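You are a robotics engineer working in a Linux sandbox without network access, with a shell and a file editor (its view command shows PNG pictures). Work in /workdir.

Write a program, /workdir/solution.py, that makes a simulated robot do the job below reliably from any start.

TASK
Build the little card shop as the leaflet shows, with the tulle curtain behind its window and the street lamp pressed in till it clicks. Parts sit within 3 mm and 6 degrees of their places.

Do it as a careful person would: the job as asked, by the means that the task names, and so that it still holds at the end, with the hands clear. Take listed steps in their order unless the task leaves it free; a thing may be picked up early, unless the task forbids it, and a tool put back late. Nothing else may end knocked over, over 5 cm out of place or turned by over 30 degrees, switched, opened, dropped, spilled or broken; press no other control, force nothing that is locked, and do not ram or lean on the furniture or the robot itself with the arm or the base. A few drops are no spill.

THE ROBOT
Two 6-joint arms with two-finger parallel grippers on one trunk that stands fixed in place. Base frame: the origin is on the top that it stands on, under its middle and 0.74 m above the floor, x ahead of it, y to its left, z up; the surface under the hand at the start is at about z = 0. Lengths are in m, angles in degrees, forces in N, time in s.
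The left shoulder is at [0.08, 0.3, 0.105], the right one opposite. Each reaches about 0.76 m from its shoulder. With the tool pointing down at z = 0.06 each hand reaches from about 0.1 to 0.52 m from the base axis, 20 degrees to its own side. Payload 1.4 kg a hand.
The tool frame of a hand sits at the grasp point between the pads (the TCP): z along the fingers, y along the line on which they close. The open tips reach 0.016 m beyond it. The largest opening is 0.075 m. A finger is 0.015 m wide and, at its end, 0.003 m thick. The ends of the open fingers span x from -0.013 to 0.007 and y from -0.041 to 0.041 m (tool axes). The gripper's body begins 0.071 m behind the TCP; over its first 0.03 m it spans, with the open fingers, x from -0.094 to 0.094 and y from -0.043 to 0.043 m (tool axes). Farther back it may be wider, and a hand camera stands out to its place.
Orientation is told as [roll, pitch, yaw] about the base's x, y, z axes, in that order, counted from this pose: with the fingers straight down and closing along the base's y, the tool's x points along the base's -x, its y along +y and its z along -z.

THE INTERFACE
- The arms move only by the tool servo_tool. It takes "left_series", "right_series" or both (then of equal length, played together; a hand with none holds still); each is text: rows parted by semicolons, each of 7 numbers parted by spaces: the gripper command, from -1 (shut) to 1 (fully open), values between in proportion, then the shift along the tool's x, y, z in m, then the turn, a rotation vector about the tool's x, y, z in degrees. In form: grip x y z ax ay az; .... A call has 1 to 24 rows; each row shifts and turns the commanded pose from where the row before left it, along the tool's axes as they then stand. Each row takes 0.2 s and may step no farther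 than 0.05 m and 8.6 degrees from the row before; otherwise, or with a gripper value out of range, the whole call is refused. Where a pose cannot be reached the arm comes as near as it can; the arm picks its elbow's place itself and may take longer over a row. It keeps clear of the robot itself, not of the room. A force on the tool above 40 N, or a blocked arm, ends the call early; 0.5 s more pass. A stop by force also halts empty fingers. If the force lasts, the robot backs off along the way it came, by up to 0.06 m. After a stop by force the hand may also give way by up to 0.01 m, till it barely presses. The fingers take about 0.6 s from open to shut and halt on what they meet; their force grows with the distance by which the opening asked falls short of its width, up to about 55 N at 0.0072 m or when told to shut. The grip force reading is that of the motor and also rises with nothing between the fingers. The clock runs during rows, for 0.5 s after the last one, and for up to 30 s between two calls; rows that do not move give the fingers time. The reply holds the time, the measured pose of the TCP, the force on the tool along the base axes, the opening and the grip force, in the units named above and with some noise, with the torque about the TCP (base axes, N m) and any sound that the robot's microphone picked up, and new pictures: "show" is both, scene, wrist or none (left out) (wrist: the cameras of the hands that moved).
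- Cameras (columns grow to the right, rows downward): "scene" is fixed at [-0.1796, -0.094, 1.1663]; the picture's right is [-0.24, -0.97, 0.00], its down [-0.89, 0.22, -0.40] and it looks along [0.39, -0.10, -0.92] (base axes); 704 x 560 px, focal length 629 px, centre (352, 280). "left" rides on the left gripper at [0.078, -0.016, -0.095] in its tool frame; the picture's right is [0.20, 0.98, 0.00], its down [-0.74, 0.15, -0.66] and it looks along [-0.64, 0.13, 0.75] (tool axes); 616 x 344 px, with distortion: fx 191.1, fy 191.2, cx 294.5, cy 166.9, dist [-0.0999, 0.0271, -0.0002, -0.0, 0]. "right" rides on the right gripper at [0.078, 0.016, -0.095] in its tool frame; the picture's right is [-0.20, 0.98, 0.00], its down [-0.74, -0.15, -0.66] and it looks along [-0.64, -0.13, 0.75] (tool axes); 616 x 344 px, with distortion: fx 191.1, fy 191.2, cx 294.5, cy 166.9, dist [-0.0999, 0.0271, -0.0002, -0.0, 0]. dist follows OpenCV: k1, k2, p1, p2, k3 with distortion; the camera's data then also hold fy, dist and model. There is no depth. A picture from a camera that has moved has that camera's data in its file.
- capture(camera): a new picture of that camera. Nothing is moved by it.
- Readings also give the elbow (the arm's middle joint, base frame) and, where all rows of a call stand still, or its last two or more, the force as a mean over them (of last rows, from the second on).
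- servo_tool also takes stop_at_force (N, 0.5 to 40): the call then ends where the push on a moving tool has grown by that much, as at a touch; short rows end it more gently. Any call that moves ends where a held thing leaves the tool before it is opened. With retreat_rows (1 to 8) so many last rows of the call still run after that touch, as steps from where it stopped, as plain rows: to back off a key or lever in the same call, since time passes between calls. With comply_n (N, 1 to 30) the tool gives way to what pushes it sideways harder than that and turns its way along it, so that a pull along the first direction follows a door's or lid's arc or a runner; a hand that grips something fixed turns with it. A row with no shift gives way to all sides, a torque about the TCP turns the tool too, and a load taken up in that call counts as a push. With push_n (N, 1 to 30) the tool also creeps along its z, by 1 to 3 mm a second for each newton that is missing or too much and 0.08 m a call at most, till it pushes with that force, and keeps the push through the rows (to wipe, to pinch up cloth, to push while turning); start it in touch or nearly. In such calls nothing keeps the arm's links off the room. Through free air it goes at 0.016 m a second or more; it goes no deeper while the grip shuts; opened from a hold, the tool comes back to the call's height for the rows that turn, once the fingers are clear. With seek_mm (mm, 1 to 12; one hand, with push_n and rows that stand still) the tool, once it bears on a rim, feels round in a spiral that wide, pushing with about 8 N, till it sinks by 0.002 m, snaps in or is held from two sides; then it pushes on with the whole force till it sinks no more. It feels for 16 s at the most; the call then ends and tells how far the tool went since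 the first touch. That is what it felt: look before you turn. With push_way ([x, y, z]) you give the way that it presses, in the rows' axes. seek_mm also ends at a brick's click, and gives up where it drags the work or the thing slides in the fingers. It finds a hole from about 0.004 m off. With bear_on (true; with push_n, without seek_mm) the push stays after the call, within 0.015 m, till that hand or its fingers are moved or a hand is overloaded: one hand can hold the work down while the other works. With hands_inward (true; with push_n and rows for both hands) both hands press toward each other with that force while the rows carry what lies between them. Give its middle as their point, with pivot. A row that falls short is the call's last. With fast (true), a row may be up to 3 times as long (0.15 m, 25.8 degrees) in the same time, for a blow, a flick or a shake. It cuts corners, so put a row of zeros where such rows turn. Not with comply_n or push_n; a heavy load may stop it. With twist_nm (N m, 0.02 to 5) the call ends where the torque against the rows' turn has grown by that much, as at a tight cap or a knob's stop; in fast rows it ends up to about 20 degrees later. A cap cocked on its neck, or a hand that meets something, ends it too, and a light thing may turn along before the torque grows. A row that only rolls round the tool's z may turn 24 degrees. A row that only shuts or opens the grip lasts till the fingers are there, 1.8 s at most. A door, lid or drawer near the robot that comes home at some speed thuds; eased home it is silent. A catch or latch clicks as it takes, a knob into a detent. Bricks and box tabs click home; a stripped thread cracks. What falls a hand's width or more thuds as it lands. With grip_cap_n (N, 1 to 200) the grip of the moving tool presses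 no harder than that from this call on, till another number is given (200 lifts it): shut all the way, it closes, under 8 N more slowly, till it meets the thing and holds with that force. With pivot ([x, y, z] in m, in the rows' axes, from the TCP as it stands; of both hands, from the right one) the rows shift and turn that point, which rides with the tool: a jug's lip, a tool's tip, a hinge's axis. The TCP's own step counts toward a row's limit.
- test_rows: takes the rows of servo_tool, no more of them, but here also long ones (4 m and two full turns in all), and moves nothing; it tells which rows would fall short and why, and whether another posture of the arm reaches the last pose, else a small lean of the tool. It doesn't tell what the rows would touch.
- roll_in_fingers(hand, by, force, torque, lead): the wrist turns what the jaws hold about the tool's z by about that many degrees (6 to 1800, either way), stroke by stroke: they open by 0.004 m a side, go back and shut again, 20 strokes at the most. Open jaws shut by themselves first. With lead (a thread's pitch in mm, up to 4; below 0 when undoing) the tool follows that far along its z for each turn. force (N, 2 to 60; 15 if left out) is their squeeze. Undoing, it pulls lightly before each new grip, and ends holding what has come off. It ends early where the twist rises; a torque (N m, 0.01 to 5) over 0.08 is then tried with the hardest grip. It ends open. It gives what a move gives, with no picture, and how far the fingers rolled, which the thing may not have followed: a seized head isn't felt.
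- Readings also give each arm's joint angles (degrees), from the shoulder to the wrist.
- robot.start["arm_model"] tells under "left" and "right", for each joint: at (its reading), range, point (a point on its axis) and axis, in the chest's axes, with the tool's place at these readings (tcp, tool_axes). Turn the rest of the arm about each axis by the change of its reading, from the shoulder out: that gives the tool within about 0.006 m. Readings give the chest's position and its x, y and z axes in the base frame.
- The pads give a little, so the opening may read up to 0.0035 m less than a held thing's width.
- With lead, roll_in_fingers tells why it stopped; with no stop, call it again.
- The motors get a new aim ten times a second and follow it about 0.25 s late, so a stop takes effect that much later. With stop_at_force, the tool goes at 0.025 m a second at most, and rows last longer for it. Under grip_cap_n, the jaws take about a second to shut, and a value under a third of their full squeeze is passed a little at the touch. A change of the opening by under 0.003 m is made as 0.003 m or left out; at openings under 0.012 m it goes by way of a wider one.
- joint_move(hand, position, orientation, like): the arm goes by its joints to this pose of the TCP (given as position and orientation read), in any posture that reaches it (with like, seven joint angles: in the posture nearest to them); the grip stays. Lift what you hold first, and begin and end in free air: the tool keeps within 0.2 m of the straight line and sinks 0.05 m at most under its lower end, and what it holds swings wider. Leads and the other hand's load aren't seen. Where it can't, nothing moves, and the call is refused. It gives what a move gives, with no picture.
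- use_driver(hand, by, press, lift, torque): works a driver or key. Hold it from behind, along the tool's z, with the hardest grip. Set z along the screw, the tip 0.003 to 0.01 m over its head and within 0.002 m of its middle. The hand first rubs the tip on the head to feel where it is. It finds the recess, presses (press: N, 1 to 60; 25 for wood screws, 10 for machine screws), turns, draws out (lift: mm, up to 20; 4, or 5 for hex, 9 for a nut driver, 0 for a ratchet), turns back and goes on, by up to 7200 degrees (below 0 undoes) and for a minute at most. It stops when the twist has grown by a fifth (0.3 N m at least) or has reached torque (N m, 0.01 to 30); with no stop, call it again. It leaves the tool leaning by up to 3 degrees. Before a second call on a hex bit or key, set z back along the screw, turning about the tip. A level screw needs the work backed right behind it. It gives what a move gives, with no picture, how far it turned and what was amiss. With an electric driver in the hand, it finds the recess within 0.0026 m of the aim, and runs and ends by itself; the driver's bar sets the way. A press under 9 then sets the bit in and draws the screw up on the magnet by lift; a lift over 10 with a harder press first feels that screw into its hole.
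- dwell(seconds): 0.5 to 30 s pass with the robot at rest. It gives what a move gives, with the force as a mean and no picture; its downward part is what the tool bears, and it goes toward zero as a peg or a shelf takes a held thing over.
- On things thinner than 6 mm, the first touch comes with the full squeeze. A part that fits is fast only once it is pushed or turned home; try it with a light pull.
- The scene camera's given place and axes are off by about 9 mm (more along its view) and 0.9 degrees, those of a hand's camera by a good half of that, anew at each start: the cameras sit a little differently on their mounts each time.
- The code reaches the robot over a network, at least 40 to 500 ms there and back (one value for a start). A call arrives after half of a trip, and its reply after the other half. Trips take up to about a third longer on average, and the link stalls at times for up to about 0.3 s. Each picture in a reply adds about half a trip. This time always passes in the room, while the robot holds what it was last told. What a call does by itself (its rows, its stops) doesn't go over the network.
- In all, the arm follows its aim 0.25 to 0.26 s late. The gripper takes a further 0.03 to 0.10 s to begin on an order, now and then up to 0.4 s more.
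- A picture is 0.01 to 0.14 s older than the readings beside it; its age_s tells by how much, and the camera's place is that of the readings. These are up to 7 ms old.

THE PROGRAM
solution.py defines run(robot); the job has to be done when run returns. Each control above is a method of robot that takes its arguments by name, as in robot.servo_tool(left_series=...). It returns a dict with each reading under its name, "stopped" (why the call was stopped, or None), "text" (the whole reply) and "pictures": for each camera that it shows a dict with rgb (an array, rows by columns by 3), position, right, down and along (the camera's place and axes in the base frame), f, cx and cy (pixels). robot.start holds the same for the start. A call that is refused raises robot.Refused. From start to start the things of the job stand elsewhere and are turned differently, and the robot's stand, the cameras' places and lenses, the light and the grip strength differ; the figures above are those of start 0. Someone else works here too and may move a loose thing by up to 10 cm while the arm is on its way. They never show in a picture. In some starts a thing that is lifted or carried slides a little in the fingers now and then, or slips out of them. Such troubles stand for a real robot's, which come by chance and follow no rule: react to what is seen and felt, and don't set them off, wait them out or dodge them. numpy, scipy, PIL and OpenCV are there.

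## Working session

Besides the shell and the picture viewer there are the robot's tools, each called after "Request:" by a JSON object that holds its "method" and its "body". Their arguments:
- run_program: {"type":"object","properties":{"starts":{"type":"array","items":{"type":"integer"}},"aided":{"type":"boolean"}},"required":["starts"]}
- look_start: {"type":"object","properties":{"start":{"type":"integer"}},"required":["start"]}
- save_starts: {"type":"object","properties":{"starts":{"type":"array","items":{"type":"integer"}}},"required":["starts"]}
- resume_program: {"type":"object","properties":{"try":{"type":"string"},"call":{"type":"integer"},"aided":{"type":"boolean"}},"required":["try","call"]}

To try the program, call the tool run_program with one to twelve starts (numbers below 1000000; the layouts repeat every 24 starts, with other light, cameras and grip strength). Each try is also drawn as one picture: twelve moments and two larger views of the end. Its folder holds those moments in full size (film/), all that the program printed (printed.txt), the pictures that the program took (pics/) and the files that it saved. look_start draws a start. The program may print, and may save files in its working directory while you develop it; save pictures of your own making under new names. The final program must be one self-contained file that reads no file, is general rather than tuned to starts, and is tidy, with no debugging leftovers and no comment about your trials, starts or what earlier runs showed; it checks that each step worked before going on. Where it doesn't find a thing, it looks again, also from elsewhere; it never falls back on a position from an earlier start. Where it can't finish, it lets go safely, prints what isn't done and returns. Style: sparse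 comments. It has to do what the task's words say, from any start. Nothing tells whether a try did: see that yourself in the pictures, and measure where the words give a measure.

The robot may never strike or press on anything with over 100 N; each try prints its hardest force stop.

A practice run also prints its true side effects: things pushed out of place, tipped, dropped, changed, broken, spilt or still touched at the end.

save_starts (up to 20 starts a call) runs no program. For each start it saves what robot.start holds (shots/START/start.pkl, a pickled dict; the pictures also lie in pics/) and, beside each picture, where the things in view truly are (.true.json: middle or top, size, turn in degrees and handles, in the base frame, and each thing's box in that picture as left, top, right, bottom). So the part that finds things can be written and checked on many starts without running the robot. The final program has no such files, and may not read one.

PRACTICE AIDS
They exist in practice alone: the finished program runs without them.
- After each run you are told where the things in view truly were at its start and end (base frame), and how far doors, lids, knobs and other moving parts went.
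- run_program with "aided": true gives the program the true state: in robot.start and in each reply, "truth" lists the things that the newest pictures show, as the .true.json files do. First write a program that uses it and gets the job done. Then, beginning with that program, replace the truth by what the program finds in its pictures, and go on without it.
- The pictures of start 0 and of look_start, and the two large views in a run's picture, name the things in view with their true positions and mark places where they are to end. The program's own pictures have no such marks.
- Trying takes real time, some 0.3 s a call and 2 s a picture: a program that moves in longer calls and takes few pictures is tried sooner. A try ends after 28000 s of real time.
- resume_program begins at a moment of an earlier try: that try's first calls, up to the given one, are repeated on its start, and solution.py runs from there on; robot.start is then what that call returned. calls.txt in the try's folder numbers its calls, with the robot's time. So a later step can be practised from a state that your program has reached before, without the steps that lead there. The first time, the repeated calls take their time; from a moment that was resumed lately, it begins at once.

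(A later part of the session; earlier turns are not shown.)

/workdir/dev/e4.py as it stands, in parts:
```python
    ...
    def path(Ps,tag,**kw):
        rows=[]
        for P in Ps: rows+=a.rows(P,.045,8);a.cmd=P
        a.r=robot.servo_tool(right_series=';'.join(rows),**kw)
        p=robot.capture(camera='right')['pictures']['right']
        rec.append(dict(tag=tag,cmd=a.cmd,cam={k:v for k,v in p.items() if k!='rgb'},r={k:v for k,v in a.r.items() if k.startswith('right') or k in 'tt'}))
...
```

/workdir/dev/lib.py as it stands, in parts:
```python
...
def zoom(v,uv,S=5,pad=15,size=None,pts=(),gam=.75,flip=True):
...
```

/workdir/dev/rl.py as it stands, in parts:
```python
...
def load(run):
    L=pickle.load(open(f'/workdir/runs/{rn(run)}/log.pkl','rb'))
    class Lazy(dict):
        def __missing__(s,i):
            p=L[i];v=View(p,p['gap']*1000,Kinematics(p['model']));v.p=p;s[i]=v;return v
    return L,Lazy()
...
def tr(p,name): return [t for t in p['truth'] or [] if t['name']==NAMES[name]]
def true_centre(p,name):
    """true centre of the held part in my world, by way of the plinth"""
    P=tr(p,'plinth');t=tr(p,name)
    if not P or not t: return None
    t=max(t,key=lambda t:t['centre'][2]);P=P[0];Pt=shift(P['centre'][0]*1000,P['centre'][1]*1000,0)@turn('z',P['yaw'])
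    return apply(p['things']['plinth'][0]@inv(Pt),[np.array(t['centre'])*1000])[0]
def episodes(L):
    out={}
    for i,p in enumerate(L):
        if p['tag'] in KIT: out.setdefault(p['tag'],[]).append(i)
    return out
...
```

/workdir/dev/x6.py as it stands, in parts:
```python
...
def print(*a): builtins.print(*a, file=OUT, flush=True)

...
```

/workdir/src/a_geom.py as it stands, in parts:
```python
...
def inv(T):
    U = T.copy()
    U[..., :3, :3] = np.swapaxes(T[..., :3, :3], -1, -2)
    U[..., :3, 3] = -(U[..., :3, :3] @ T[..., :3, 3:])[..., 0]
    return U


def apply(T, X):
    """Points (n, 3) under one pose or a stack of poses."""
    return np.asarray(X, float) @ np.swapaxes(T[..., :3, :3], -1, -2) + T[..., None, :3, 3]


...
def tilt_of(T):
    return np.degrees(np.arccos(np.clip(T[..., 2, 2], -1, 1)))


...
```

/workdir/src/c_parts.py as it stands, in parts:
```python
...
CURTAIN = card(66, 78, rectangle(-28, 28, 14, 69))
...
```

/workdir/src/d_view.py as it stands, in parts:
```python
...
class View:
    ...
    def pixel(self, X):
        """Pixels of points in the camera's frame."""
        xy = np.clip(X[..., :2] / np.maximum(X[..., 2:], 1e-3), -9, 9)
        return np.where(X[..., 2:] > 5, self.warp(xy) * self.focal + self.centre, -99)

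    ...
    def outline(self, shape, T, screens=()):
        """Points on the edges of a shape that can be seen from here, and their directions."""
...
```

View /workdir/start0/pics/000_scene.png

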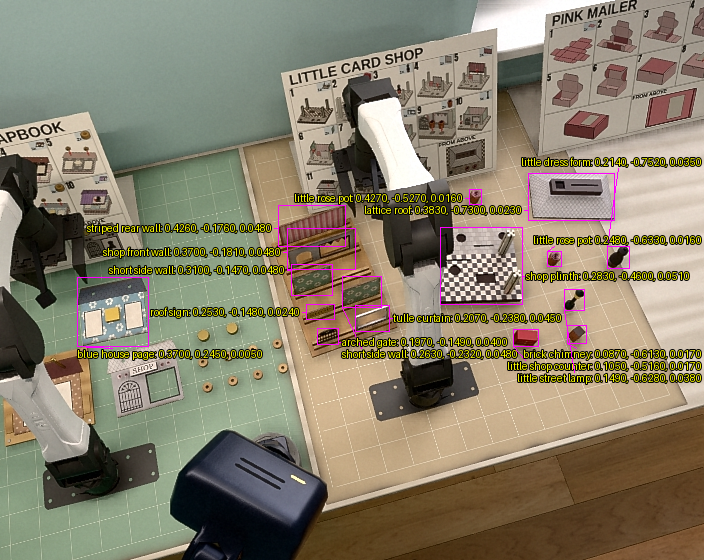

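```bash
cd /workdir && for s in 6 9 16 4 2 23; do echo "--- $s"; awk '/^== curtain/{p=1} /^== rear/{p=0} p' runs/026_start$s/dev.txt | grep -v 'plinth \[' | cut -c1-150 | head -36; done
```

```text
--- 6
== curtain cost 0.7 tilt -5 [18.  0. 77.] to [26. -8. 16.] pic 61 call 201
   locate rack 61 0.59 [305.95 -82.51   1.15 -86.85]
   locate rack 62 0.56 [306.25 -82.61   1.47 -86.77]
   take [-0.52 -0.22  1.78  0.34  0.36  0.08] [-1.57  0.    1.78 -0.    0.37 -0.  ]
   gap 2.1 force 50 call 212
   lower -2 [ 0.33 -1.24  0.71 -0.04 -0.1   0.01] F [2.8, -1.1, 4.8]
   press 6 [ 0.5  -0.79  0.55 -0.04 -0.    0.11] F [-0.5, -0.3, 7.2]
   wedge [ 0.52 -1.02  1.17 -0.14 -0.17  2.52] F [1.1, 0.6, 1.7]
   locate plinth 76 0.65 [ 287.79 -325.86   -0.36  -89.95]
 examine curtain 0.61 [ -0.8   0.5  -1.  -11.    0.2  -0.5] TRUE [ -0.27  -7.45   0.   360.  ] tilt 11
== curtain cost 1.5 tilt -5 [18.  0. 77.] to [26. -8. 16.] pic 77 call 257
   locate plinth 77 0.65 [ 288.57 -325.41    0.18  -90.1 ]
   locate plinth 78 0.64 [ 288.6  -325.14    0.12  -90.06]
   take [-1.48 -0.55 -1.26 -0.02 -0.45  0.04] [-1.22  0.   -1.25 -0.   -0.45  0.  ]
   gap 2.1 force 50 call 270
   lower -2 [-0.35  1.13  6.3  -0.53 -0.01 -0.03] F [1.4, -0.4, 10.3]
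   lower 22 [ 0.67  2.75 21.31  0.45 -0.12  0.03] F [0.3, 0.7, -1.8]
   lower -2 [ 0.34  0.5   6.44 -0.44  0.08 -0.04] F [1.1, -1.0, 9.2]
   lower 22 [ 0.87  2.01 21.12  0.25 -0.12 -0.06] F [0.8, 0.4, -2.2]
   lower -2 [ 0.96 -3.89  6.14 -0.44  0.08  0.36] F [0.4, -0.6, 9.8]
   lower 12 [ 1.27 -2.58 12.48 -0.04 -0.02  0.35] F [-1.3, 0.8, -1.1]
   lower -2 [ 0.26 -0.09 -1.39  0.02  0.15 -0.05] F [2.3, -0.9, 2.9]
   press 6 [ 0.23  0.39 -1.65  0.02  0.25 -0.06] F [0.2, -1.5, 7.8]
   wedge [ 0.46 -0.8  -1.22 -0.26  0.09  3.06] F [-0.6, 1.2, 0.5]
   locate plinth 93 0.52 [ 287.39 -325.39   -0.6   -88.86]
 examine curtain 0.56 [-0.2  0.7 -0.3 10.9  0.2  0.5] TRUE [ -0.05   6.09  -0.   360.  ] tilt 11
== curtain cost 4.0 tilt -5 [18.  0. 77.] to [26. -8. 16.] pic 94 call 336
   locate plinth 94 0.68 [ 285.89 -325.37   -0.13  -88.91]
   locate plinth 95 0.67 [ 286.01 -325.59   -0.12  -88.95]
   take [-2.16 -0.3  -1.03  0.63 -0.03  0.17] [-0.52  0.   -1.02  0.   -0.02  0.  ]
   gap 2.1 force 51 call 348
   lower -2 [-0.55  0.52 -1.03  0.07  0.24  0.15] F [1.1, 0.5, 3.1]
   press 6 [ 0.72  0.93 -1.3  -0.03  0.05  0.24] F [-0.1, 0.6, 7.2]
   wedge [-0.3   0.32 -0.87  0.29  0.27 -2.53] F [-2.1, -0.5, 1.0]
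 examine curtain 0.59 [ 0.5  0.3 -0.6  0.   0.  -1.2] TRUE [-0.14 -0.45  0.   -1.  ] tilt 0
--- 9
== curtain cost 0.9 tilt 5 [18.  0. 77.] to [26. -8. 16.] pic 53 call 151
   locate rack 53 0.58 [ 302.62 -205.85    1.    -83.39]
   locate rack 54 0.55 [ 302.59 -205.53    1.24  -83.46]
   take [-1.82  0.93 -0.27  0.59 -0.28  0.15] [-1.42  0.   -0.28  0.   -0.27  0.  ]
   gap 2.3 force 50 call 163
   lower -2 [ 0.31  0.44 -0.08 -0.07  0.01 -0.06] F [2.3, 1.6, 5.6]
   press 6 [-0.77  0.12 -0.36 -0.06  0.31 -0.17] F [-0.8, 1.0, 6.4]
   wedge [ 0.32  1.12  0.25 -0.3   0.19 -2.88] F [-1.4, -0.5, 0.2]
   locate plinth 68 0.66 [ 206.97 -430.96    0.18   83.45]
 examine curtain 0.57 [ 0.1 -0.1 -0.8 10.3 -0.2  0.2] TRUE [ -0.72   6.64  -0.   360.  ] tilt 11
== curtain cost 3.7 tilt -15 [18.  0. 77.] to [26. -8. 16.] pic 69 call 210
   locate plinth 69 0.66 [ 207.65 -431.77    0.43   83.33]
   locate plinth 70 0.67 [ 207.49 -431.97    0.38   83.34]
   take [-0.94  0.49 -0.73 -0.04 -0.26  0.2 ] [ 0.51  0.   -0.73  0.   -0.23  0.  ]
   gap 2.0 force 50 call 222
   lower -2 [-0.09 -1.39 -1.83  0.07 -0.06 -0.07] F [0.8, -0.3, 2.8]
   press 6 [ 0.1  -2.05 -2.07  0.08 -0.16  0.13] F [0.6, 0.5, 9.8]
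   wedge [-0.6  -1.41 -1.4   0.34  0.06  3.28] F [0.5, 1.4, 0.1]
   locate plinth 84 0.55 [ 206.63 -431.91   -1.19   84.13]
 examine curtain 0.58 [ 0.5  1.3 -0.5 11.1  0.  -0.2] TRUE [-0.72  6.64  0.    0.  ] tilt 11
== curtain cost 3.8 tilt -5 [18.  0. 77.] to [26. -8. 16.] pic 85 call 268
   locate plinth 85 0.68 [ 207.63 -431.55    0.17   84.37]
   locate plinth 86 0.66 [ 207.83 -431.55    0.23   84.42]
   take [ 0.51  0.72 -1.58  0.08 -0.58  0.23] [ 0.62  0.   -1.58  0.   -0.55  0.  ]
   gap 2.0 force 50 call 279
   lower -2 [-0.16 -0.78 -0.67 -0.16  0.08 -0.1 ] F [0.3, -1.3, 4.0]
   press 6 [ 0.55 -1.43 -1.14 -0.26 -0.12 -0.2 ] F [0.1, 0.0, 6.9]
   wedge [-0.75 -0.92 -0.84 -0.11  0.08  2.7 ] F [-1.0, 1.5, 1.2]
 examine curtain 0.68 [ 0.2 -1.  -1.6 -1.   0.   0.4] TRUE [   0.01   -0.33    0.   -359.  ] tilt 1
--- 16
== curtain cost 0.8 tilt -5 [18.  0. 77.] to [26. -8. 16.] pic 53 call 156
   locate rack 53 0.59 [311.79 -81.94   0.7  -95.05]
   locate rack 54 0.58 [312.16 -81.95   0.59 -95.02]
   take [-0.54  0.13  0.13  0.57 -0.22  0.16] [-0.37  0.    0.12  0.   -0.21 -0.  ]
   gap 2.1 force 50 call 167
   lower -2 [-0.87  0.17  8.25 -0.16  0.69  0.24] F [2.3, -0.5, 7.1]
   lower 22 [-1.43  0.09 25.42 -0.27  0.59 -0.15] F [0.2, -0.5, -2.6]
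   lower -2 [-0.83  0.23  8.21 -0.17  0.59 -0.06] F [3.5, 0.0, 6.9]
   lower 22 [-1.63  0.22 25.88 -0.27  0.49 -0.15] F [-0.6, 0.4, -1.1]
   lower -2 [-1.04 -4.96 11.29 -0.28  0.98 -0.05] F [0.4, -0.3, 9.7]
   lower 15 [-1.96 -4.81 21.46 -0.47  0.89 -0.13] F [-0.4, 1.3, 1.0]
   lower -2 [-2.2  -0.45  3.24 -0.26  0.63  0.04] F [0.9, 0.9, 4.2]
   lower 12 [-2.74 -1.05 16.5  -0.26  0.53  0.04] F [-1.8, -0.3, -0.1]
   lower -2 [-2.14 -0.93  3.1  -0.16  0.32  0.03] F [2.4, -0.4, 3.6]
   lower 12 [-2.83 -1.56 14.2  -0.26  0.52 -0.06] F [-0.3, -0.3, -2.3]
   lower -2 [ 1.11 -1.73  3.3  -0.26  0.33  0.04] F [2.2, -0.2, 5.0]
   lower 12 [-0.08 -2.39 15.   -0.36  0.53 -0.05] F [-0.1, -0.7, -1.5]
   lower -2 [-1.2  -3.06  6.82 -0.17  0.7  -0.1 ] F [1.2, -0.6, 6.5]
   lower 12 [-0.49 -3.35 13.64 -0.07  0.3  -0.  ] F [-0.5, 0.4, 0.0]
   lower -2 [-0.5   0.13  3.13 -0.15  0.5   0.1 ] F [1.5, 0.2, 4.9]
   lower 12 [ 0.04 -0.18 13.34 -0.16  0.3  -0.1 ] F [-0.6, -0.2, -2.2]
   lower -2 [-4.07 -0.82  1.52 -0.26  0.7  -0.19] F [1.2, 0.0, 0.6]
   press 6 [-4.22 -0.57 -1.39 -0.25  0.9  -0.19] F [0.3, 0.0, 3.6]
   wedge [-4.61 -1.03 -0.63 -0.58  1.01  3.05] F [1.0, 1.1, 0.3]
   locate plinth 71 0.55 [ 334.9  -298.87   -0.62  -12.16]
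 examine curtain 0.58 [  0.6  -0.8  -1.  -10.2  -0.3  -0.1] TRUE [ 0.66 -6.78  0.    0.  ] tilt 11
== curtain cost 1.6 tilt -5 [18.  0. 77.] to [26. -8. 16.] pic 72 call 279
   locate plinth 72 0.68 [ 336.21 -298.09   -0.15  -12.25]
   locate plinth 73 0.69 [ 336.25 -297.9    -0.23  -12.21]
   take [-2.16  0.    0.63  0.57  0.01  0.13] [-1.28  0.    0.64  0.    0.02  0.  ]
   gap 2.1 force 50 call 290
   lower -2 [ 1.09 -0.53  0.33 -0.08  0.4  -0.06] F [0.2, -0.8, 0.7]
   press 6 [ 1.52 -0.26 -1.67 -0.08  0.4   0.04] F [2.0, 0.5, 5.5]
   wedge [ 0.85 -1.36 -0.13 -0.3   0.72  3.36] F [1.6, -1.0, -0.4]
 examine curtain 0.65 [-0.2 -0.1  0.4 -2.7  0.6  2. ] TRUE [ 0.42 -2.14 -0.    1.  ] tilt 4
== curtain cost 1.6 tilt -5 [18.  0. 77.] to [26. -8. 16.] pic 125 call 505
--- 4
== curtain cost 1.3 tilt 5 [18.  0. 77.] to [26. -8. 16.] pic 55 call 242
   locate rack 55 0.47 [ 289.55 -130.07    0.31  -94.88]
   locate rack 56 0.48 [ 289.6  -129.96    0.8   -94.83]
   take [-1.06 -0.25 -0.51  0.47  0.29  0.11] [ 0.37  0.   -0.51  0.    0.3  -0.  ]
   gap 2.1 force 54 call 254
   lower -2 [-0.86  1.97  7.88  0.43  0.67  0.17] F [2.8, 1.2, 7.9]
   lower 22 [-2.1   2.36 23.39  0.42  0.67  0.27] F [1.9, 0.1, -1.1]
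   lower -2 [-1.05  1.44  7.59  0.63  0.65  0.19] F [2.5, 0.9, 8.7]
   lower 22 [-3.1   2.91 24.82  0.63  0.75  0.09] F [-0.3, 0.3, -0.8]
   lower -2 [-0.71 -2.63  7.71  0.45  0.65 -0.13] F [3.6, -0.2, 8.2]
   lower 12 [-0.86 -0.07 14.48  0.83  0.54  0.3 ] F [-0.1, 0.4, -1.5]
   lower -2 [-0.43  1.05  7.63  0.24  0.81  0.14] F [3.1, -0.3, 9.8]
   lower 12 [-1.66  2.15 16.61  0.24  0.72  0.04] F [-2.3, -0.2, -1.0]
   lower -2 [-2.51  1.05  7.76  0.45  0.9   0.16] F [3.4, 0.1, 8.7]
   lower 12 [-3.85  1.76 16.22  0.54  0.69  0.07] F [-1.0, 0.6, -0.6]
   lower -2 [0.01 1.3  7.73 0.45 0.8  0.06] F [2.4, 0.9, 8.3]
   lower 12 [-2.29  0.91 16.95  0.45  0.8   0.06] F [0.0, -0.6, -2.1]
   lower -2 [-0.57 -0.1   6.76  0.53  0.73  0.04] F [1.5, 0.0, 7.5]
   lower 12 [-1.49  0.3  14.43  0.32  0.65  0.13] F [-1.5, 0.2, -1.4]
   lower -2 [-0.51  2.95  7.61  0.4   0.66  0.13] F [4.1, -0.4, 9.1]
   lower 12 [-2.63  3.26 15.04  0.41  0.76  0.23] F [-1.8, 0.1, -1.3]
   lower -2 [-3.75  0.77  7.56  0.22  0.76  0.02] F [2.5, 0.5, 9.5]
   lower 12 [-3.98  0.75 16.09  0.3   0.45  0.03] F [-0.7, 0.4, -1.1]
   lower -2 [ 2.49  1.27  7.47  0.4   0.66 -0.16] F [3.8, 0.9, 10.1]
   lower 12 [ 0.41  0.86 15.8   0.3   0.77  0.23] F [-1.8, -0.1, -0.8]
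   lower -2 [-3.13 -0.44  6.49  0.22  1.07  0.22] F [0.4, 0.6, 8.5]
   lower 12 [-4.73 -0.36 13.45  0.18  0.47  0.13] F [0.4, 0.1, -1.4]
   lower -2 [0.62 2.6  7.94 0.3  0.97 0.13] F [2.1, -0.3, 10.0]
   lower 12 [-0.06  2.39 14.52  0.37  0.47  0.14] F [0.5, -0.1, 0.2]
   lower -2 [ 2.31 -0.23 -0.2   0.45 -0.08  0.17] F [3.1, -0.4, 4.6]
   press 6 [ 2.91  0.13 -0.53  0.44 -0.18  0.07] F [0.8, 0.2, 7.2]
   wedge [ 2.82 -0.17  0.24  0.61 -0.13  2.99] F [0.6, 0.0, 0.8]
 examine curtain 0.48 [-0.1  0.7  0.1 -1.3  0.   1.8] TRUE [ 0.56  0.84 -0.    1.  ] tilt 1
--- 2
--- 23
== curtain cost 4.2 tilt 15 [18.  0. 77.] to [26. -8. 16.] pic 53 call 155
   locate rack 53 0.54 [ 263.3  -268.01    0.53  -86.79]
   locate rack 54 0.52 [ 263.58 -269.1     0.81  -86.92]
   take [-1.41  0.24 -0.03  0.24  0.09  0.14] [-1.21  0.   -0.03  0.    0.07  0.  ]
curtain: no way up for the hand
curtain: no way up for the hand
curtain: no way up for the hand
curtain: no way up for the hand
curtain: no way up for the hand
curtain: no way up for the hand
TROUBLE the curtain could not be set in
```

```bash
cd /workdir && for s in 1 7 8; do echo "--- $s"; grep -v '!!' runs/024_start$s/dev.txt | cut -c1-170; done
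```

```text
--- 1
   curtain 0 1 [-0.05 -0.01 -0.06] [-0.28  0.15  0.    0.04]  +0(y+0.4 yaw+1)  +0(y+0.6 yaw+1)  +0(y+0.6 yaw+1)
   gate 0 1 [ 0.31 -0.15 -0.  ] [ 0.69 -0.91 -0.05 -0.01]  +0(y-0.7 yaw+1)  +1(y+0.3 yaw+1)  +1(y+0.3 yaw+1)
BUMP 0 1 +11(y+6.5 yaw+0)  +1(y-0.7 yaw+1) +11(y+6.5 yaw+0)  +0(y+0.3 yaw+1)
   curtain 3 1 [ 0.12 -0.05  1.08] [ 0.36 -0.5  -0.04  0.68]  +0(y+0.4 yaw+1)  +4(y+2.6 yaw+1) +11(y+6.5 yaw+0)
   gate 3 1 [-0.48  0.32  1.78] [-0.3   0.23  0.32  1.58]  +0(y+0.3 yaw+2)  +0(y-0.7 yaw+2)  +0(y+0.3 yaw+2)
BUMP 3 1 +11(y-6.6 yaw+0)  +0(y-0.7 yaw+2) +11(y+6.5 yaw+0)  +0(y-0.7 yaw+2)
   curtain 3 0 [-0.9  -0.37  1.09] [-0.9  -0.28 -0.37  1.09]  +1(y-0.5 yaw+1)  +1(y-0.5 yaw+1)  +1(y-0.5 yaw+1)
   gate 3 0 [-1.31 -0.35  1.9 ] [-1.31  0.02 -0.35  1.9 ]  +0(y-0.7 yaw+2)  +0(y-0.7 yaw+2)  +0(y-0.7 yaw+2)
BUMP 3 0  +0(y+0.4 yaw+1)  +1(y-0.7 yaw+1)  +0(y+0.4 yaw+1)  +0(y-0.7 yaw+1)
   curtain 5 1 [-0.56 -0.04  2.37] [-0.45 -0.12 -0.03  1.77]  +0(y+0.0 yaw+1)  +0(y+0.0 yaw+1)  +0(y-1.0 yaw+1)
   gate 5 1 [-0.74 -0.17  2.61] [-0.41 -0.42 -0.07  2.01]  +0(y-0.3 yaw+1)  +0(y-0.3 yaw+1)  +0(y-0.3 yaw+1)
BUMP 5 1  +0(y-0.4 yaw+0)  +0(y-0.3 yaw+1)  +0(y-0.4 yaw+0)  +0(y-0.3 yaw+1)
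   curtain 5 2 [-0.74 -0.    1.67] [-0.28  0.1  -0.1   1.07]  +0(y-0.4 yaw+1)  +4(y+1.6 yaw+0) +11(y+5.6 yaw+0)
   gate 5 2 [-0.46 -0.17  2.67] [ 0.57  0.12 -0.07  1.96]  +0(y-0.2 yaw+2)  +0(y-0.2 yaw+1)  +0(y-0.2 yaw+1)
BUMP 5 2 +11(y+6.7 yaw+0)  +0(y+0.8 yaw+1) +11(y-6.4 yaw+0)  +0(y+0.8 yaw+1)
--- 7
   curtain 0 1 [ 1.22  0.26 -0.07] [ 0.88  0.32  0.05 -0.07]  +0(y-0.5 yaw+0)  +4(y+2.5 yaw+0) +11(y+6.5 yaw+0)
   gate 0 1 [ 0.79  0.29 -0.22] [ 0.5  -0.67  0.09 -0.3 ]  +0(y+0.3 yaw+0)  +0(y-0.7 yaw+0)  +0(y+0.3 yaw+0)
BUMP 0 1 +11(y+6.5 yaw+0)  +0(y+0.3 yaw+0) +11(y+6.5 yaw+0)  +0(y+0.3 yaw+0)
   curtain 3 1 [-0.2   0.04  1.27] [-0.11 -0.21  0.04  0.97]  +0(y+0.4 yaw+1)  +4(y+2.5 yaw+0) +11(y+6.5 yaw+0)
   gate 3 1 [-0.25  0.2   1.94] [-0.24 -0.07  0.2   1.74]  +0(y+0.3 yaw+1)  +0(y+0.3 yaw+1)  +0(y+0.3 yaw+1)
BUMP 3 1 +11(y+6.5 yaw+0)  +0(y+0.3 yaw+1) +11(y+6.5 yaw+0)  +0(y+0.3 yaw+1)
   curtain 3 0 [-0.71  0.38  1.38] [-0.71  0.07  0.38  1.38]  +0(y+0.5 yaw+1)  +0(y+0.5 yaw+0)  +0(y-0.5 yaw+0)
   gate 3 0 [-0.15  0.28  1.87] [-0.15 -0.31  0.28  1.87]  +0(y+0.3 yaw+1)  +1(y+1.3 yaw+1)  +1(y+1.3 yaw+1)
BUMP 3 0 +11(y-6.6 yaw+0)  +0(y+0.3 yaw+1) +11(y+6.5 yaw+0)  +0(y+0.3 yaw+1)
   curtain 5 1 [-0.96 -0.13  2.09] [-0.47 -0.34 -0.03  1.49]  +0(y+0.5 yaw+1)  +1(y-0.5 yaw+1)  +1(y-0.5 yaw+1)
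   gate 5 1 [0.09 0.36 2.61] [ 0.18 -0.36  0.45  2.01]  +1(y+0.3 yaw+2)  +0(y+0.3 yaw+1)  +0(y+0.3 yaw+1)
BUMP 5 1  +0(y+0.5 yaw+1)  +0(y+0.3 yaw+1)  +0(y+0.5 yaw+1)  +0(y-0.7 yaw+1)
   curtain 5 2 [0.2  0.09 2.68] [0.85 0.06 0.08 2.18]  +0(y+0.0 yaw+1)  +0(y+0.0 yaw+1)  +0(y+1.0 yaw+1)
   gate 5 2 [-0.22  0.39  2.36] [-0.32 -2.38  0.39  1.96]  +1(y-0.0 yaw+2)  +0(y-0.0 yaw+2)  +0(y-0.0 yaw+2)
BUMP 5 2  +0(y+0.0 yaw+1)  +0(y-0.0 yaw+2)  +0(y+0.0 yaw+1)  +0(y-0.0 yaw+2)
--- 8
   curtain 0 1 [-1.07 -0.17 -0.23] [-0.76  0.49 -0.16 -0.23]  +0(y-0.3 yaw+0)  +4(y+2.7 yaw+0) +11(y+6.7 yaw+0)
   gate 0 1 [-1.48 -0.17 -0.13] [-1.06 -0.68  0.03 -0.14]  +0(y-0.2 yaw+0)  +5(y+2.9 yaw+0) +11(y+5.9 yaw+0)
BUMP 0 1 +11(y-6.3 yaw+0) +11(y-5.2 yaw+0) +11(y-6.3 yaw+0) +11(y-5.2 yaw+0)
   curtain 3 1 [-1.23 -0.32  1.1 ] [-0.27 -0.18 -0.23  0.69]  +0(y+0.7 yaw+1)  +0(y+0.7 yaw+1)  +0(y+0.7 yaw+1)
   gate 3 1 [-0.84 -0.46  1.67] [-0.29  0.32 -0.47  1.27]  +0(y-0.2 yaw+2)  +0(y-0.2 yaw+1)  +0(y-0.2 yaw+1)
BUMP 3 1  +0(y+0.7 yaw+1)  +0(y-0.2 yaw+1)  +0(y+0.7 yaw+1)  +0(y-0.2 yaw+1)
   curtain 3 0 [-1.24 -0.21  1.04] [-1.24 -0.86 -0.21  1.04]  +0(y+0.7 yaw+1)  +0(y+0.7 yaw+1)  +0(y+0.7 yaw+1)
   gate 3 0 [-0.65 -0.17  1.7 ] [-0.65 -0.05 -0.17  1.7 ]  +0(y-0.2 yaw+2)  +0(y-0.2 yaw+1)  +0(y-0.2 yaw+1)
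BUMP 3 0 +11(y+6.7 yaw+0)  +0(y-0.2 yaw+1) +11(y+6.7 yaw+0)  +0(y-0.2 yaw+1)
   curtain 5 1 [-0.78 -0.07  2.73] [-0.05  0.11  0.02  2.12]  +0(y-0.2 yaw+1)  +0(y-0.2 yaw+0)  +0(y-0.2 yaw+0)
   gate 5 1 [-0.92 -0.2   2.24] [-0.42  0.56 -0.22  1.54]  +0(y+0.2 yaw+1)  +0(y+0.2 yaw+1)  +0(y+0.2 yaw+1)
BUMP 5 1  +0(y-0.2 yaw+1)  +0(y+0.2 yaw+1)  +0(y-0.2 yaw+1)  +0(y+0.2 yaw+1)
   curtain 5 2 [-0.17 -0.05  2.53] [ 0.29 -0.69 -0.06  2.03]  +0(y+0.3 yaw+1)  +0(y+0.3 yaw+1)  +0(y+0.3 yaw+1)
   gate 5 2 [-1.18 -0.29  2.09] [-1.08 -0.22 -0.21  1.38]  +0(y-0.0 yaw+2)  +0(y-0.0 yaw+1)  +0(y-0.0 yaw+1)
BUMP 5 2  +0(y+0.3 yaw+1)  +0(y-0.0 yaw+1)  +0(y+0.3 yaw+1)  +0(y-0.0 yaw+1)
```

```bash
cd /workdir/dev && cat > /tmp/c1.py <<'EOF'
import sys;sys.path.insert(0,'/workdir/dev')
from rl import *
for s in (4,15,16,6,9,21):
    L,V=load('26_%d'%s);E=episodes(L)['curtain']
    print('start',s)
    for i in E[:14]:
        p=L[i];T,loc=p['things']['curtain'];t=tr(p,'curtain');c=true_centre(p,'curtain')
        if not t: continue
        mid=apply(T,[(0,0,39)])[0]
        R=T[:3,:3]
        print(' ',i,'held' if loc is not None else '    ','tilt true',t[0]['tilt'],'est %.1f'%tilt_of(T),'z',t[0]['foot_top_z'],'est foot %.1f'%T[2,3], 'err(part frame)',None if c is None else (R.T@(c-mid)).round(1), 'q',p['q'].round(0))
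EOF
python /tmp/c1.py
```

```text
start 4
  55      tilt true 2 est 0.5 z [0.006, 0.084] est foot 6.9 err(part frame) [-0.5  1.  -0.2] q [ 57.  -9. 112.  82.  91. -25.]
  56      tilt true 2 est 0.1 z [0.006, 0.084] est foot 6.2 err(part frame) [-1.6  3.1  0.5] q [ 57. -10. 118.  76.  92. -25.]
  57 held tilt true 0 est 0.3 z [0.006, 0.084] est foot 6.8 err(part frame) [-2.3  2.2 -0.1] q [ 57. -10. 124.  69.  93. -25.]
  58 held tilt true 17 est 17.6 z [0.126, 0.219] est foot 135.3 err(part frame) [-1.5  0.5 -0.3] q [ 56. -26. 105.  87.  92. -26.]
  59 held tilt true 13 est 12.8 z [0.128, 0.219] est foot 135.0 err(part frame) [-0.4  0.4  0.4] q [-5. -6. 90. 87. 93.  3.]
  60 held tilt true 2 est 1.6 z [0.025, 0.104] est foot 26.1 err(part frame) [-2.5  1.  -0.2] q [ -6.   5. 106.  73.  93.   3.]
  61 held tilt true 2 est 2.3 z [0.022, 0.102] est foot 23.0 err(part frame) [-0.2  0.5  0.2] q [ -7.   4. 107.  71.  93.   3.]
  62 held tilt true 2 est 2.2 z [0.023, 0.103] est foot 24.2 err(part frame) [-1.7  1.4  0.1] q [ -6.   4. 107.  71.  92.   3.]
  63 held tilt true 2 est 2.2 z [0.023, 0.104] est foot 24.9 err(part frame) [-1.1  0.5  0.4] q [ -6.   4. 107.  71.  92.   3.]
  64 held tilt true 2 est 1.4 z [0.022, 0.102] est foot 23.1 err(part frame) [-1.4  0.9  0.2] q [ -5.   4. 107.  72.  91.   4.]
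  65 held tilt true 2 est 1.4 z [0.021, 0.101] est foot 21.7 err(part frame) [-1.4 -0.1  0.5] q [ -5.   4. 107.  71.  91.   4.]
  66      tilt true 1 est 0.1 z [0.008, 0.086] est foot 8.4 err(part frame) [0.6 0.8 0. ] q [-5.  4. 99. 80. 92.  2.]
  67      tilt true 1 est 0.1 z [0.008, 0.086] est foot 8.4 err(part frame) [0.6 0.8 0. ] q [-8. -3. 94. 76. 83.  7.]
  68      tilt true 1 est 0.1 z [0.008, 0.086] est foot 8.4 err(part frame) [0.6 0.8 0. ] q [ 49. -59. 143.  64. 129. -79.]
start 15
  59      tilt true 2 est 0.1 z [0.006, 0.084] est foot 6.9 err(part frame) [ 1.8  2.9 -0.9] q [ 32. -29. 123.  83.  84. -52.]
  60      tilt true 2 est 0.1 z [0.006, 0.084] est foot 6.8 err(part frame) [ 2.5  3.6 -0.8] q [ 32. -30. 128.  79.  84. -52.]
  61 held tilt true 0 est 0.2 z [0.006, 0.084] est foot 6.7 err(part frame) [ 2.2  1.1 -0.7] q [ 33. -29. 135.  72.  84. -52.]
  62 held tilt true 28 est 28.7 z [0.123, 0.208] est foot 131.6 err(part frame) [ 5.1  3.8 -1.1] q [ 24. -56. 119.  87.  79. -60.]
  63 held tilt true 6 est 2.3 z [0.113, 0.197] est foot 121.0 err(part frame) [ 4.3  1.2 -4.7] q [-21.  -0.  87.  86.  87. -22.]
  64 held tilt true 8 est 0.1 z [0.016, 0.102] est foot 25.0 err(part frame) [ 6.5  0.9 -5.4] q [-20.   0. 109.  67.  87. -22.]
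  65 held tilt true 7 est 1.0 z [0.016, 0.102] est foot 24.7 err(part frame) [ 5.2 -0.5 -4.6] q [-20.  -1. 110.  66.  88. -22.]
  66 held tilt true 8 est 1.0 z [0.011, 0.097] est foot 17.1 err(part frame) [ 4.4  1.4 -2.4] q [-19.   0. 110.  66.  88. -22.]
  67 held tilt true 8 est 1.1 z [0.009, 0.096] est foot 15.8 err(part frame) [ 4.5  0.3 -2.1] q [-19.  -0. 111.  66.  88. -22.]
  68 held tilt true 7 est 0.6 z [0.014, 0.099] est foot 19.5 err(part frame) [ 5.  -0.  -2.4] q [-19.  -1. 111.  65.  87. -22.]
  69 held tilt true 6 est 1.1 z [0.012, 0.097] est foot 18.0 err(part frame) [ 4.6 -1.5 -2. ] q [-19.  -1. 111.  64.  87. -22.]
  70 held tilt true 7 est 0.7 z [0.014, 0.099] est foot 19.9 err(part frame) [ 4.9 -0.5 -1.8] q [-20.  -1. 111.  65.  87. -22.]
  71 held tilt true 5 est 1.9 z [0.016, 0.1] est foot 21.4 err(part frame) [ 4.2 -0.8 -2.3] q [-20.  -2. 111.  65.  87. -23.]
  72 held tilt true 21 est 19.6 z [0.126, 0.21] est foot 133.4 err(part frame) [ 1.9 -0.3 -2.1] q [-31.  -3.  90.  76. 102. -41.]
start 16
  53      tilt true 2 est 0.3 z [0.006, 0.084] est foot 7.1 err(part frame) [ 0.8  0.1 -1.3] q [ 54.  -7. 109.  75.  87. -29.]
  54      tilt true 2 est 0.1 z [0.006, 0.084] est foot 6.7 err(part frame) [ 1.3  1.1 -0.9] q [ 54.  -8. 114.  71.  87. -30.]
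  55 held tilt true 1 est 0.2 z [0.006, 0.084] est foot 6.5 err(part frame) [ 0.4 -0.8 -0.7] q [ 55.  -7. 120.  64.  87. -29.]
  56 held tilt true 5 est 4.8 z [0.12, 0.203] est foot 123.1 err(part frame) [ 0.4 -1.1 -0.2] q [ 54. -10.  95.  87.  87. -29.]
  57 held tilt true 1 est 3.9 z [0.122, 0.201] est foot 124.6 err(part frame) [ 3.4 -1.5 -1.4] q [-3.  6. 80. 87. 91. 11.]
  58 held tilt true 4 est 0.2 z [0.022, 0.104] est foot 25.7 err(part frame) [ 3.   0.5 -2. ] q [ -3.   7. 101.  68.  91.  12.]
  59 held tilt true 3 est 0.9 z [0.016, 0.098] est foot 20.2 err(part frame) [ 3.   0.  -2.3] q [ -3.   7. 103.  66.  91.  12.]
  60 held tilt true 3 est 1.0 z [0.025, 0.107] est foot 24.7 err(part frame) [ 3.1 -1.3  2.4] q [ -2.   8. 100.  68.  91.  12.]
  61 held tilt true 3 est 1.5 z [0.025, 0.106] est foot 24.0 err(part frame) [ 2.6 -1.8  2.1] q [ -3.   7. 101.  67.  91.  11.]
  62 held tilt true 3 est 1.6 z [0.026, 0.107] est foot 25.2 err(part frame) [ 2.6 -0.2  1.9] q [ -3.   7. 101.  68.  91.  12.]
  63      tilt true 11 est 0.0 z [0.008, 0.085] est foot 8.2 err(part frame) [-0.7  6.8 -1. ] q [-3.  6. 95. 73. 91.  9.]
  64      tilt true 11 est 0.0 z [0.008, 0.085] est foot 8.2 err(part frame) [-0.7  6.8 -1. ] q [-1.  7. 88. 76. 92. 18.]
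  65      tilt true 11 est 0.0 z [0.008, 0.085] est foot 8.2 err(part frame) [-0.7  6.8 -1. ] q [ 35. -51. 146.  44. 121. -98.]
  66      tilt true 11 est 0.0 z [0.008, 0.085] est foot 8.2 err(part frame) [-0.7  6.8 -1. ] q [  27.  -42.  146.   31.  107. -111.]
start 6
  61      tilt true 2 est 0.8 z [0.006, 0.084] est foot 8.9 err(part frame) [ 0.   1.1 -3.1] q [ 50. -10. 112.  76.  84. -42.]
  62      tilt true 2 est 0.1 z [0.006, 0.084] est foot 7.3 err(part frame) [ 0.4  2.9 -1.6] q [ 52. -11. 117.  71.  84. -41.]
  63 held tilt true 0 est 0.3 z [0.006, 0.084] est foot 7.5 err(part frame) [ 1.  -0.3 -1.8] q [ 52. -11. 123.  65.  84. -41.]
  64 held tilt true 6 est 6.3 z [0.123, 0.206] est foot 127.3 err(part frame) [-1.   0.1 -2.5] q [ 51. -14.  98.  87.  84. -42.]
  65 held tilt true 10 est 9.5 z [0.123, 0.204] est foot 125.9 err(part frame) [ 1.5 -1.6 -1.4] q [-13. -17. 101.  87.  94.  78.]
  66 held tilt true 0 est 0.3 z [0.023, 0.101] est foot 24.4 err(part frame) [-0.2  1.  -1.4] q [-15. -10. 118.  72.  93.  76.]
  67 held tilt true 1 est 1.5 z [0.021, 0.1] est foot 22.3 err(part frame) [-0.5  0.6 -1.2] q [-15. -11. 119.  70.  93.  76.]
  68      tilt true 11 est 0.0 z [0.008, 0.085] est foot 8.1 err(part frame) [ 0.3  7.5 -1. ] q [-15.  -9. 111.  78.  93.  75.]
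  69      tilt true 11 est 0.0 z [0.008, 0.085] est foot 8.1 err(part frame) [ 0.3  7.5 -1. ] q [-11. -18. 109.  81.  95.  78.]
  70      tilt true 11 est 0.0 z [0.008, 0.085] est foot 8.1 err(part frame) [ 0.3  7.5 -1. ] q [  37.  -53.  142.   62.  116. -114.]
  71      tilt true 11 est 0.0 z [0.008, 0.085] est foot 8.1 err(part frame) [ 0.3  7.5 -1. ] q [  29.  -66.  151.   51.  106. -110.]
  72      tilt true 11 est 0.0 z [0.008, 0.085] est foot 8.1 err(part frame) [ 0.3  7.5 -1. ] q [ 1. 12. 85. 86. 79. 18.]
  73      tilt true 11 est 0.0 z [0.008, 0.085] est foot 8.1 err(part frame) [ 0.3  7.5 -1. ] q [-16. -60. 140.  64.  89.  94.]
  74      tilt true 11 est 0.0 z [0.008, 0.085] est foot 8.1 err(part frame) [ 0.3  7.5 -1. ] q [-73. -24. 132.  83.  45. 108.]
start 9
  53      tilt true 2 est 1.1 z [0.006, 0.084] est foot 8.8 err(part frame) [ 2.2 -0.5 -2.7] q [ 30. -23. 122.  83.  94. -65.]
  54      tilt true 2 est 0.2 z [0.006, 0.084] est foot 6.6 err(part frame) [ 1.5  1.5 -0.5] q [ 32. -25. 128.  78.  94. -64.]
  55 held tilt true 0 est 0.1 z [0.006, 0.084] est foot 6.8 err(part frame) [ 0.7 -0.2 -0.7] q [ 31. -25. 134.  72.  94. -65.]
  56 held tilt true 26 est 26.0 z [0.122, 0.206] est foot 128.4 err(part frame) [0.9 0.7 0.6] q [ 28. -50. 119.  87.  93. -67.]
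  57 held tilt true 9 est 8.8 z [0.122, 0.202] est foot 124.1 err(part frame) [ 0.2  1.2 -0.5] q [ -21.  -28.  110.   87.   96. -105.]
  58 held tilt true 0 est 0.2 z [0.025, 0.103] est foot 25.9 err(part frame) [ 0.8 -1.4 -0.9] q [ -22.  -21.  128.   71.   96. -107.]
  59 held tilt true 1 est 1.4 z [0.021, 0.099] est foot 21.5 err(part frame) [ 0.2 -0.1 -0.1] q [ -22.  -22.  130.   69.   96. -107.]
  60      tilt true 11 est 0.1 z [0.008, 0.085] est foot 8.3 err(part frame) [ 0.7 -6.6 -1. ] q [ -21.  -20.  120.   78.   96. -104.]
  61      tilt true 11 est 0.1 z [0.008, 0.085] est foot 8.3 err(part frame) [ 0.7 -6.6 -1. ] q [ -11.  -22.  115.   71.   90. -102.]
  62      tilt true 11 est 0.1 z [0.008, 0.085] est foot 8.3 err(part frame) [ 0.7 -6.6 -1. ] q [-113.  -38.  129.   79.   48.   52.]
  63      tilt true 11 est 0.1 z [0.008, 0.085] est foot 8.3 err(part frame) [ 0.7 -6.6 -1. ] q [-106.  -49.  136.   77.   44.   66.]
  64      tilt true 11 est 0.1 z [0.008, 0.085] est foot 8.3 err(part frame) [ 0.7 -6.6 -1. ] q [-33.  -1.  98.  81. 112.  94.]
  65      tilt true 11 est 0.1 z [0.008, 0.085] est foot 8.3 err(part frame) [ 0.7 -6.6 -1. ] q [ 35. -43. 140.  74. 129. -56.]
  66      tilt true 11 est 0.1 z [0.008, 0.085] est foot 8.3 err(part frame) [ 0.7 -6.6 -1. ] q [ -52.  -21.  119.   68.   49. -114.]
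start 21
  53      tilt true 2 est 0.1 z [0.006, 0.084] est foot 5.5 err(part frame) [-0.3  2.3  0.5] q [ 49.  -5. 107.  77.  86. -40.]
  54      tilt true 2 est 0.2 z [0.006, 0.084] est foot 5.6 err(part frame) [1.1 1.5 0.5] q [ 50.  -5. 112.  72.  86. -40.]
  55 held tilt true 0 est 0.4 z [0.006, 0.084] est foot 5.6 err(part frame) [0.7 1.7 0.4] q [ 50.  -4. 117.  66.  86. -40.]
  56 held tilt true 7 est 7.1 z [0.123, 0.206] est foot 125.4 err(part frame) [-0.3  1.  -0.2] q [ 50. -10.  96.  87.  86. -40.]
  57 held tilt true 5 est 5.3 z [0.123, 0.206] est foot 125.0 err(part frame) [ 0.4 -0.4  0.7] q [-5.  3. 84. 87. 92. 25.]
  58 held tilt true 0 est 0.3 z [0.026, 0.104] est foot 25.9 err(part frame) [-0.2  1.3  0. ] q [ -4.   7. 102.  70.  92.  25.]
  59 held tilt true 0 est 0.4 z [0.02, 0.098] est foot 19.8 err(part frame) [0.  0.1 0.2] q [ -4.   7. 103.  69.  92.  25.]
  60      tilt true 1 est 0.1 z [0.008, 0.086] est foot 8.1 err(part frame) [ 0.3 -0.1 -0. ] q [-5.  7. 96. 77. 91. 22.]
  61      tilt true 1 est 0.1 z [0.008, 0.086] est foot 8.1 err(part frame) [ 0.3 -0.1 -0. ] q [-3.  3. 93. 76. 92. 16.]
  62      tilt true 1 est 0.1 z [0.008, 0.086] est foot 8.1 err(part frame) [ 0.3 -0.1 -0. ] q [  31.  -52.  145.   47.  118. -101.]
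  97      tilt true 2 est 0.1 z [0.008, 0.086] est foot 8.2 err(part frame) [-0.   1.2  0. ] q [ 23. -41. 127.  79. 100. -84.]
  98      tilt true 2 est 0.1 z [0.008, 0.086] est foot 8.2 err(part frame) [-0.   1.2  0. ] q [-52.  -1. 113.  81.  52.  88.]
  156      tilt true 11 est 0.1 z [0.008, 0.085] est foot 8.1 err(part frame) [ 0.  -5.5 -1. ] q [ -5. -28. 117.  78.  99.  75.]
  157      tilt true 11 est 0.1 z [0.008, 0.085] est foot 8.1 err(part frame) [ 0.  -5.5 -1. ] q [  46.    5.  108.   72.  128. -106.]
```

```bash
cd /workdir/dev && cat > /tmp/c2.py <<'EOF'
import sys;sys.path.insert(0,'/workdir/dev')
from rl import *
ims=[]
for s,idx in ((15,(61,62,63,64)),(16,(55,56,57,58))):
    L,V=load('26_%d'%s)
    for i in idx:
        v=V[i];T=L[i]['things']['curtain'][0]
        p,_=v.outline(CURTAIN,T,[v.fingers]);uv=v.pixel(apply(inv(v.camera)@T,p))
        ims.append(zoom(v,np.array([[235,60],[345,343]]),size=(330,640),pad=0,pts=[(uv[::2],(0,255,0))] if i!=idx[1] else []))
cv2.imwrite('/workdir/v/a.png',np.vstack([np.hstack(ims[:4]),np.hstack(ims[4:])]))
EOF
python /tmp/c2.py
```

```text
(no output)
```

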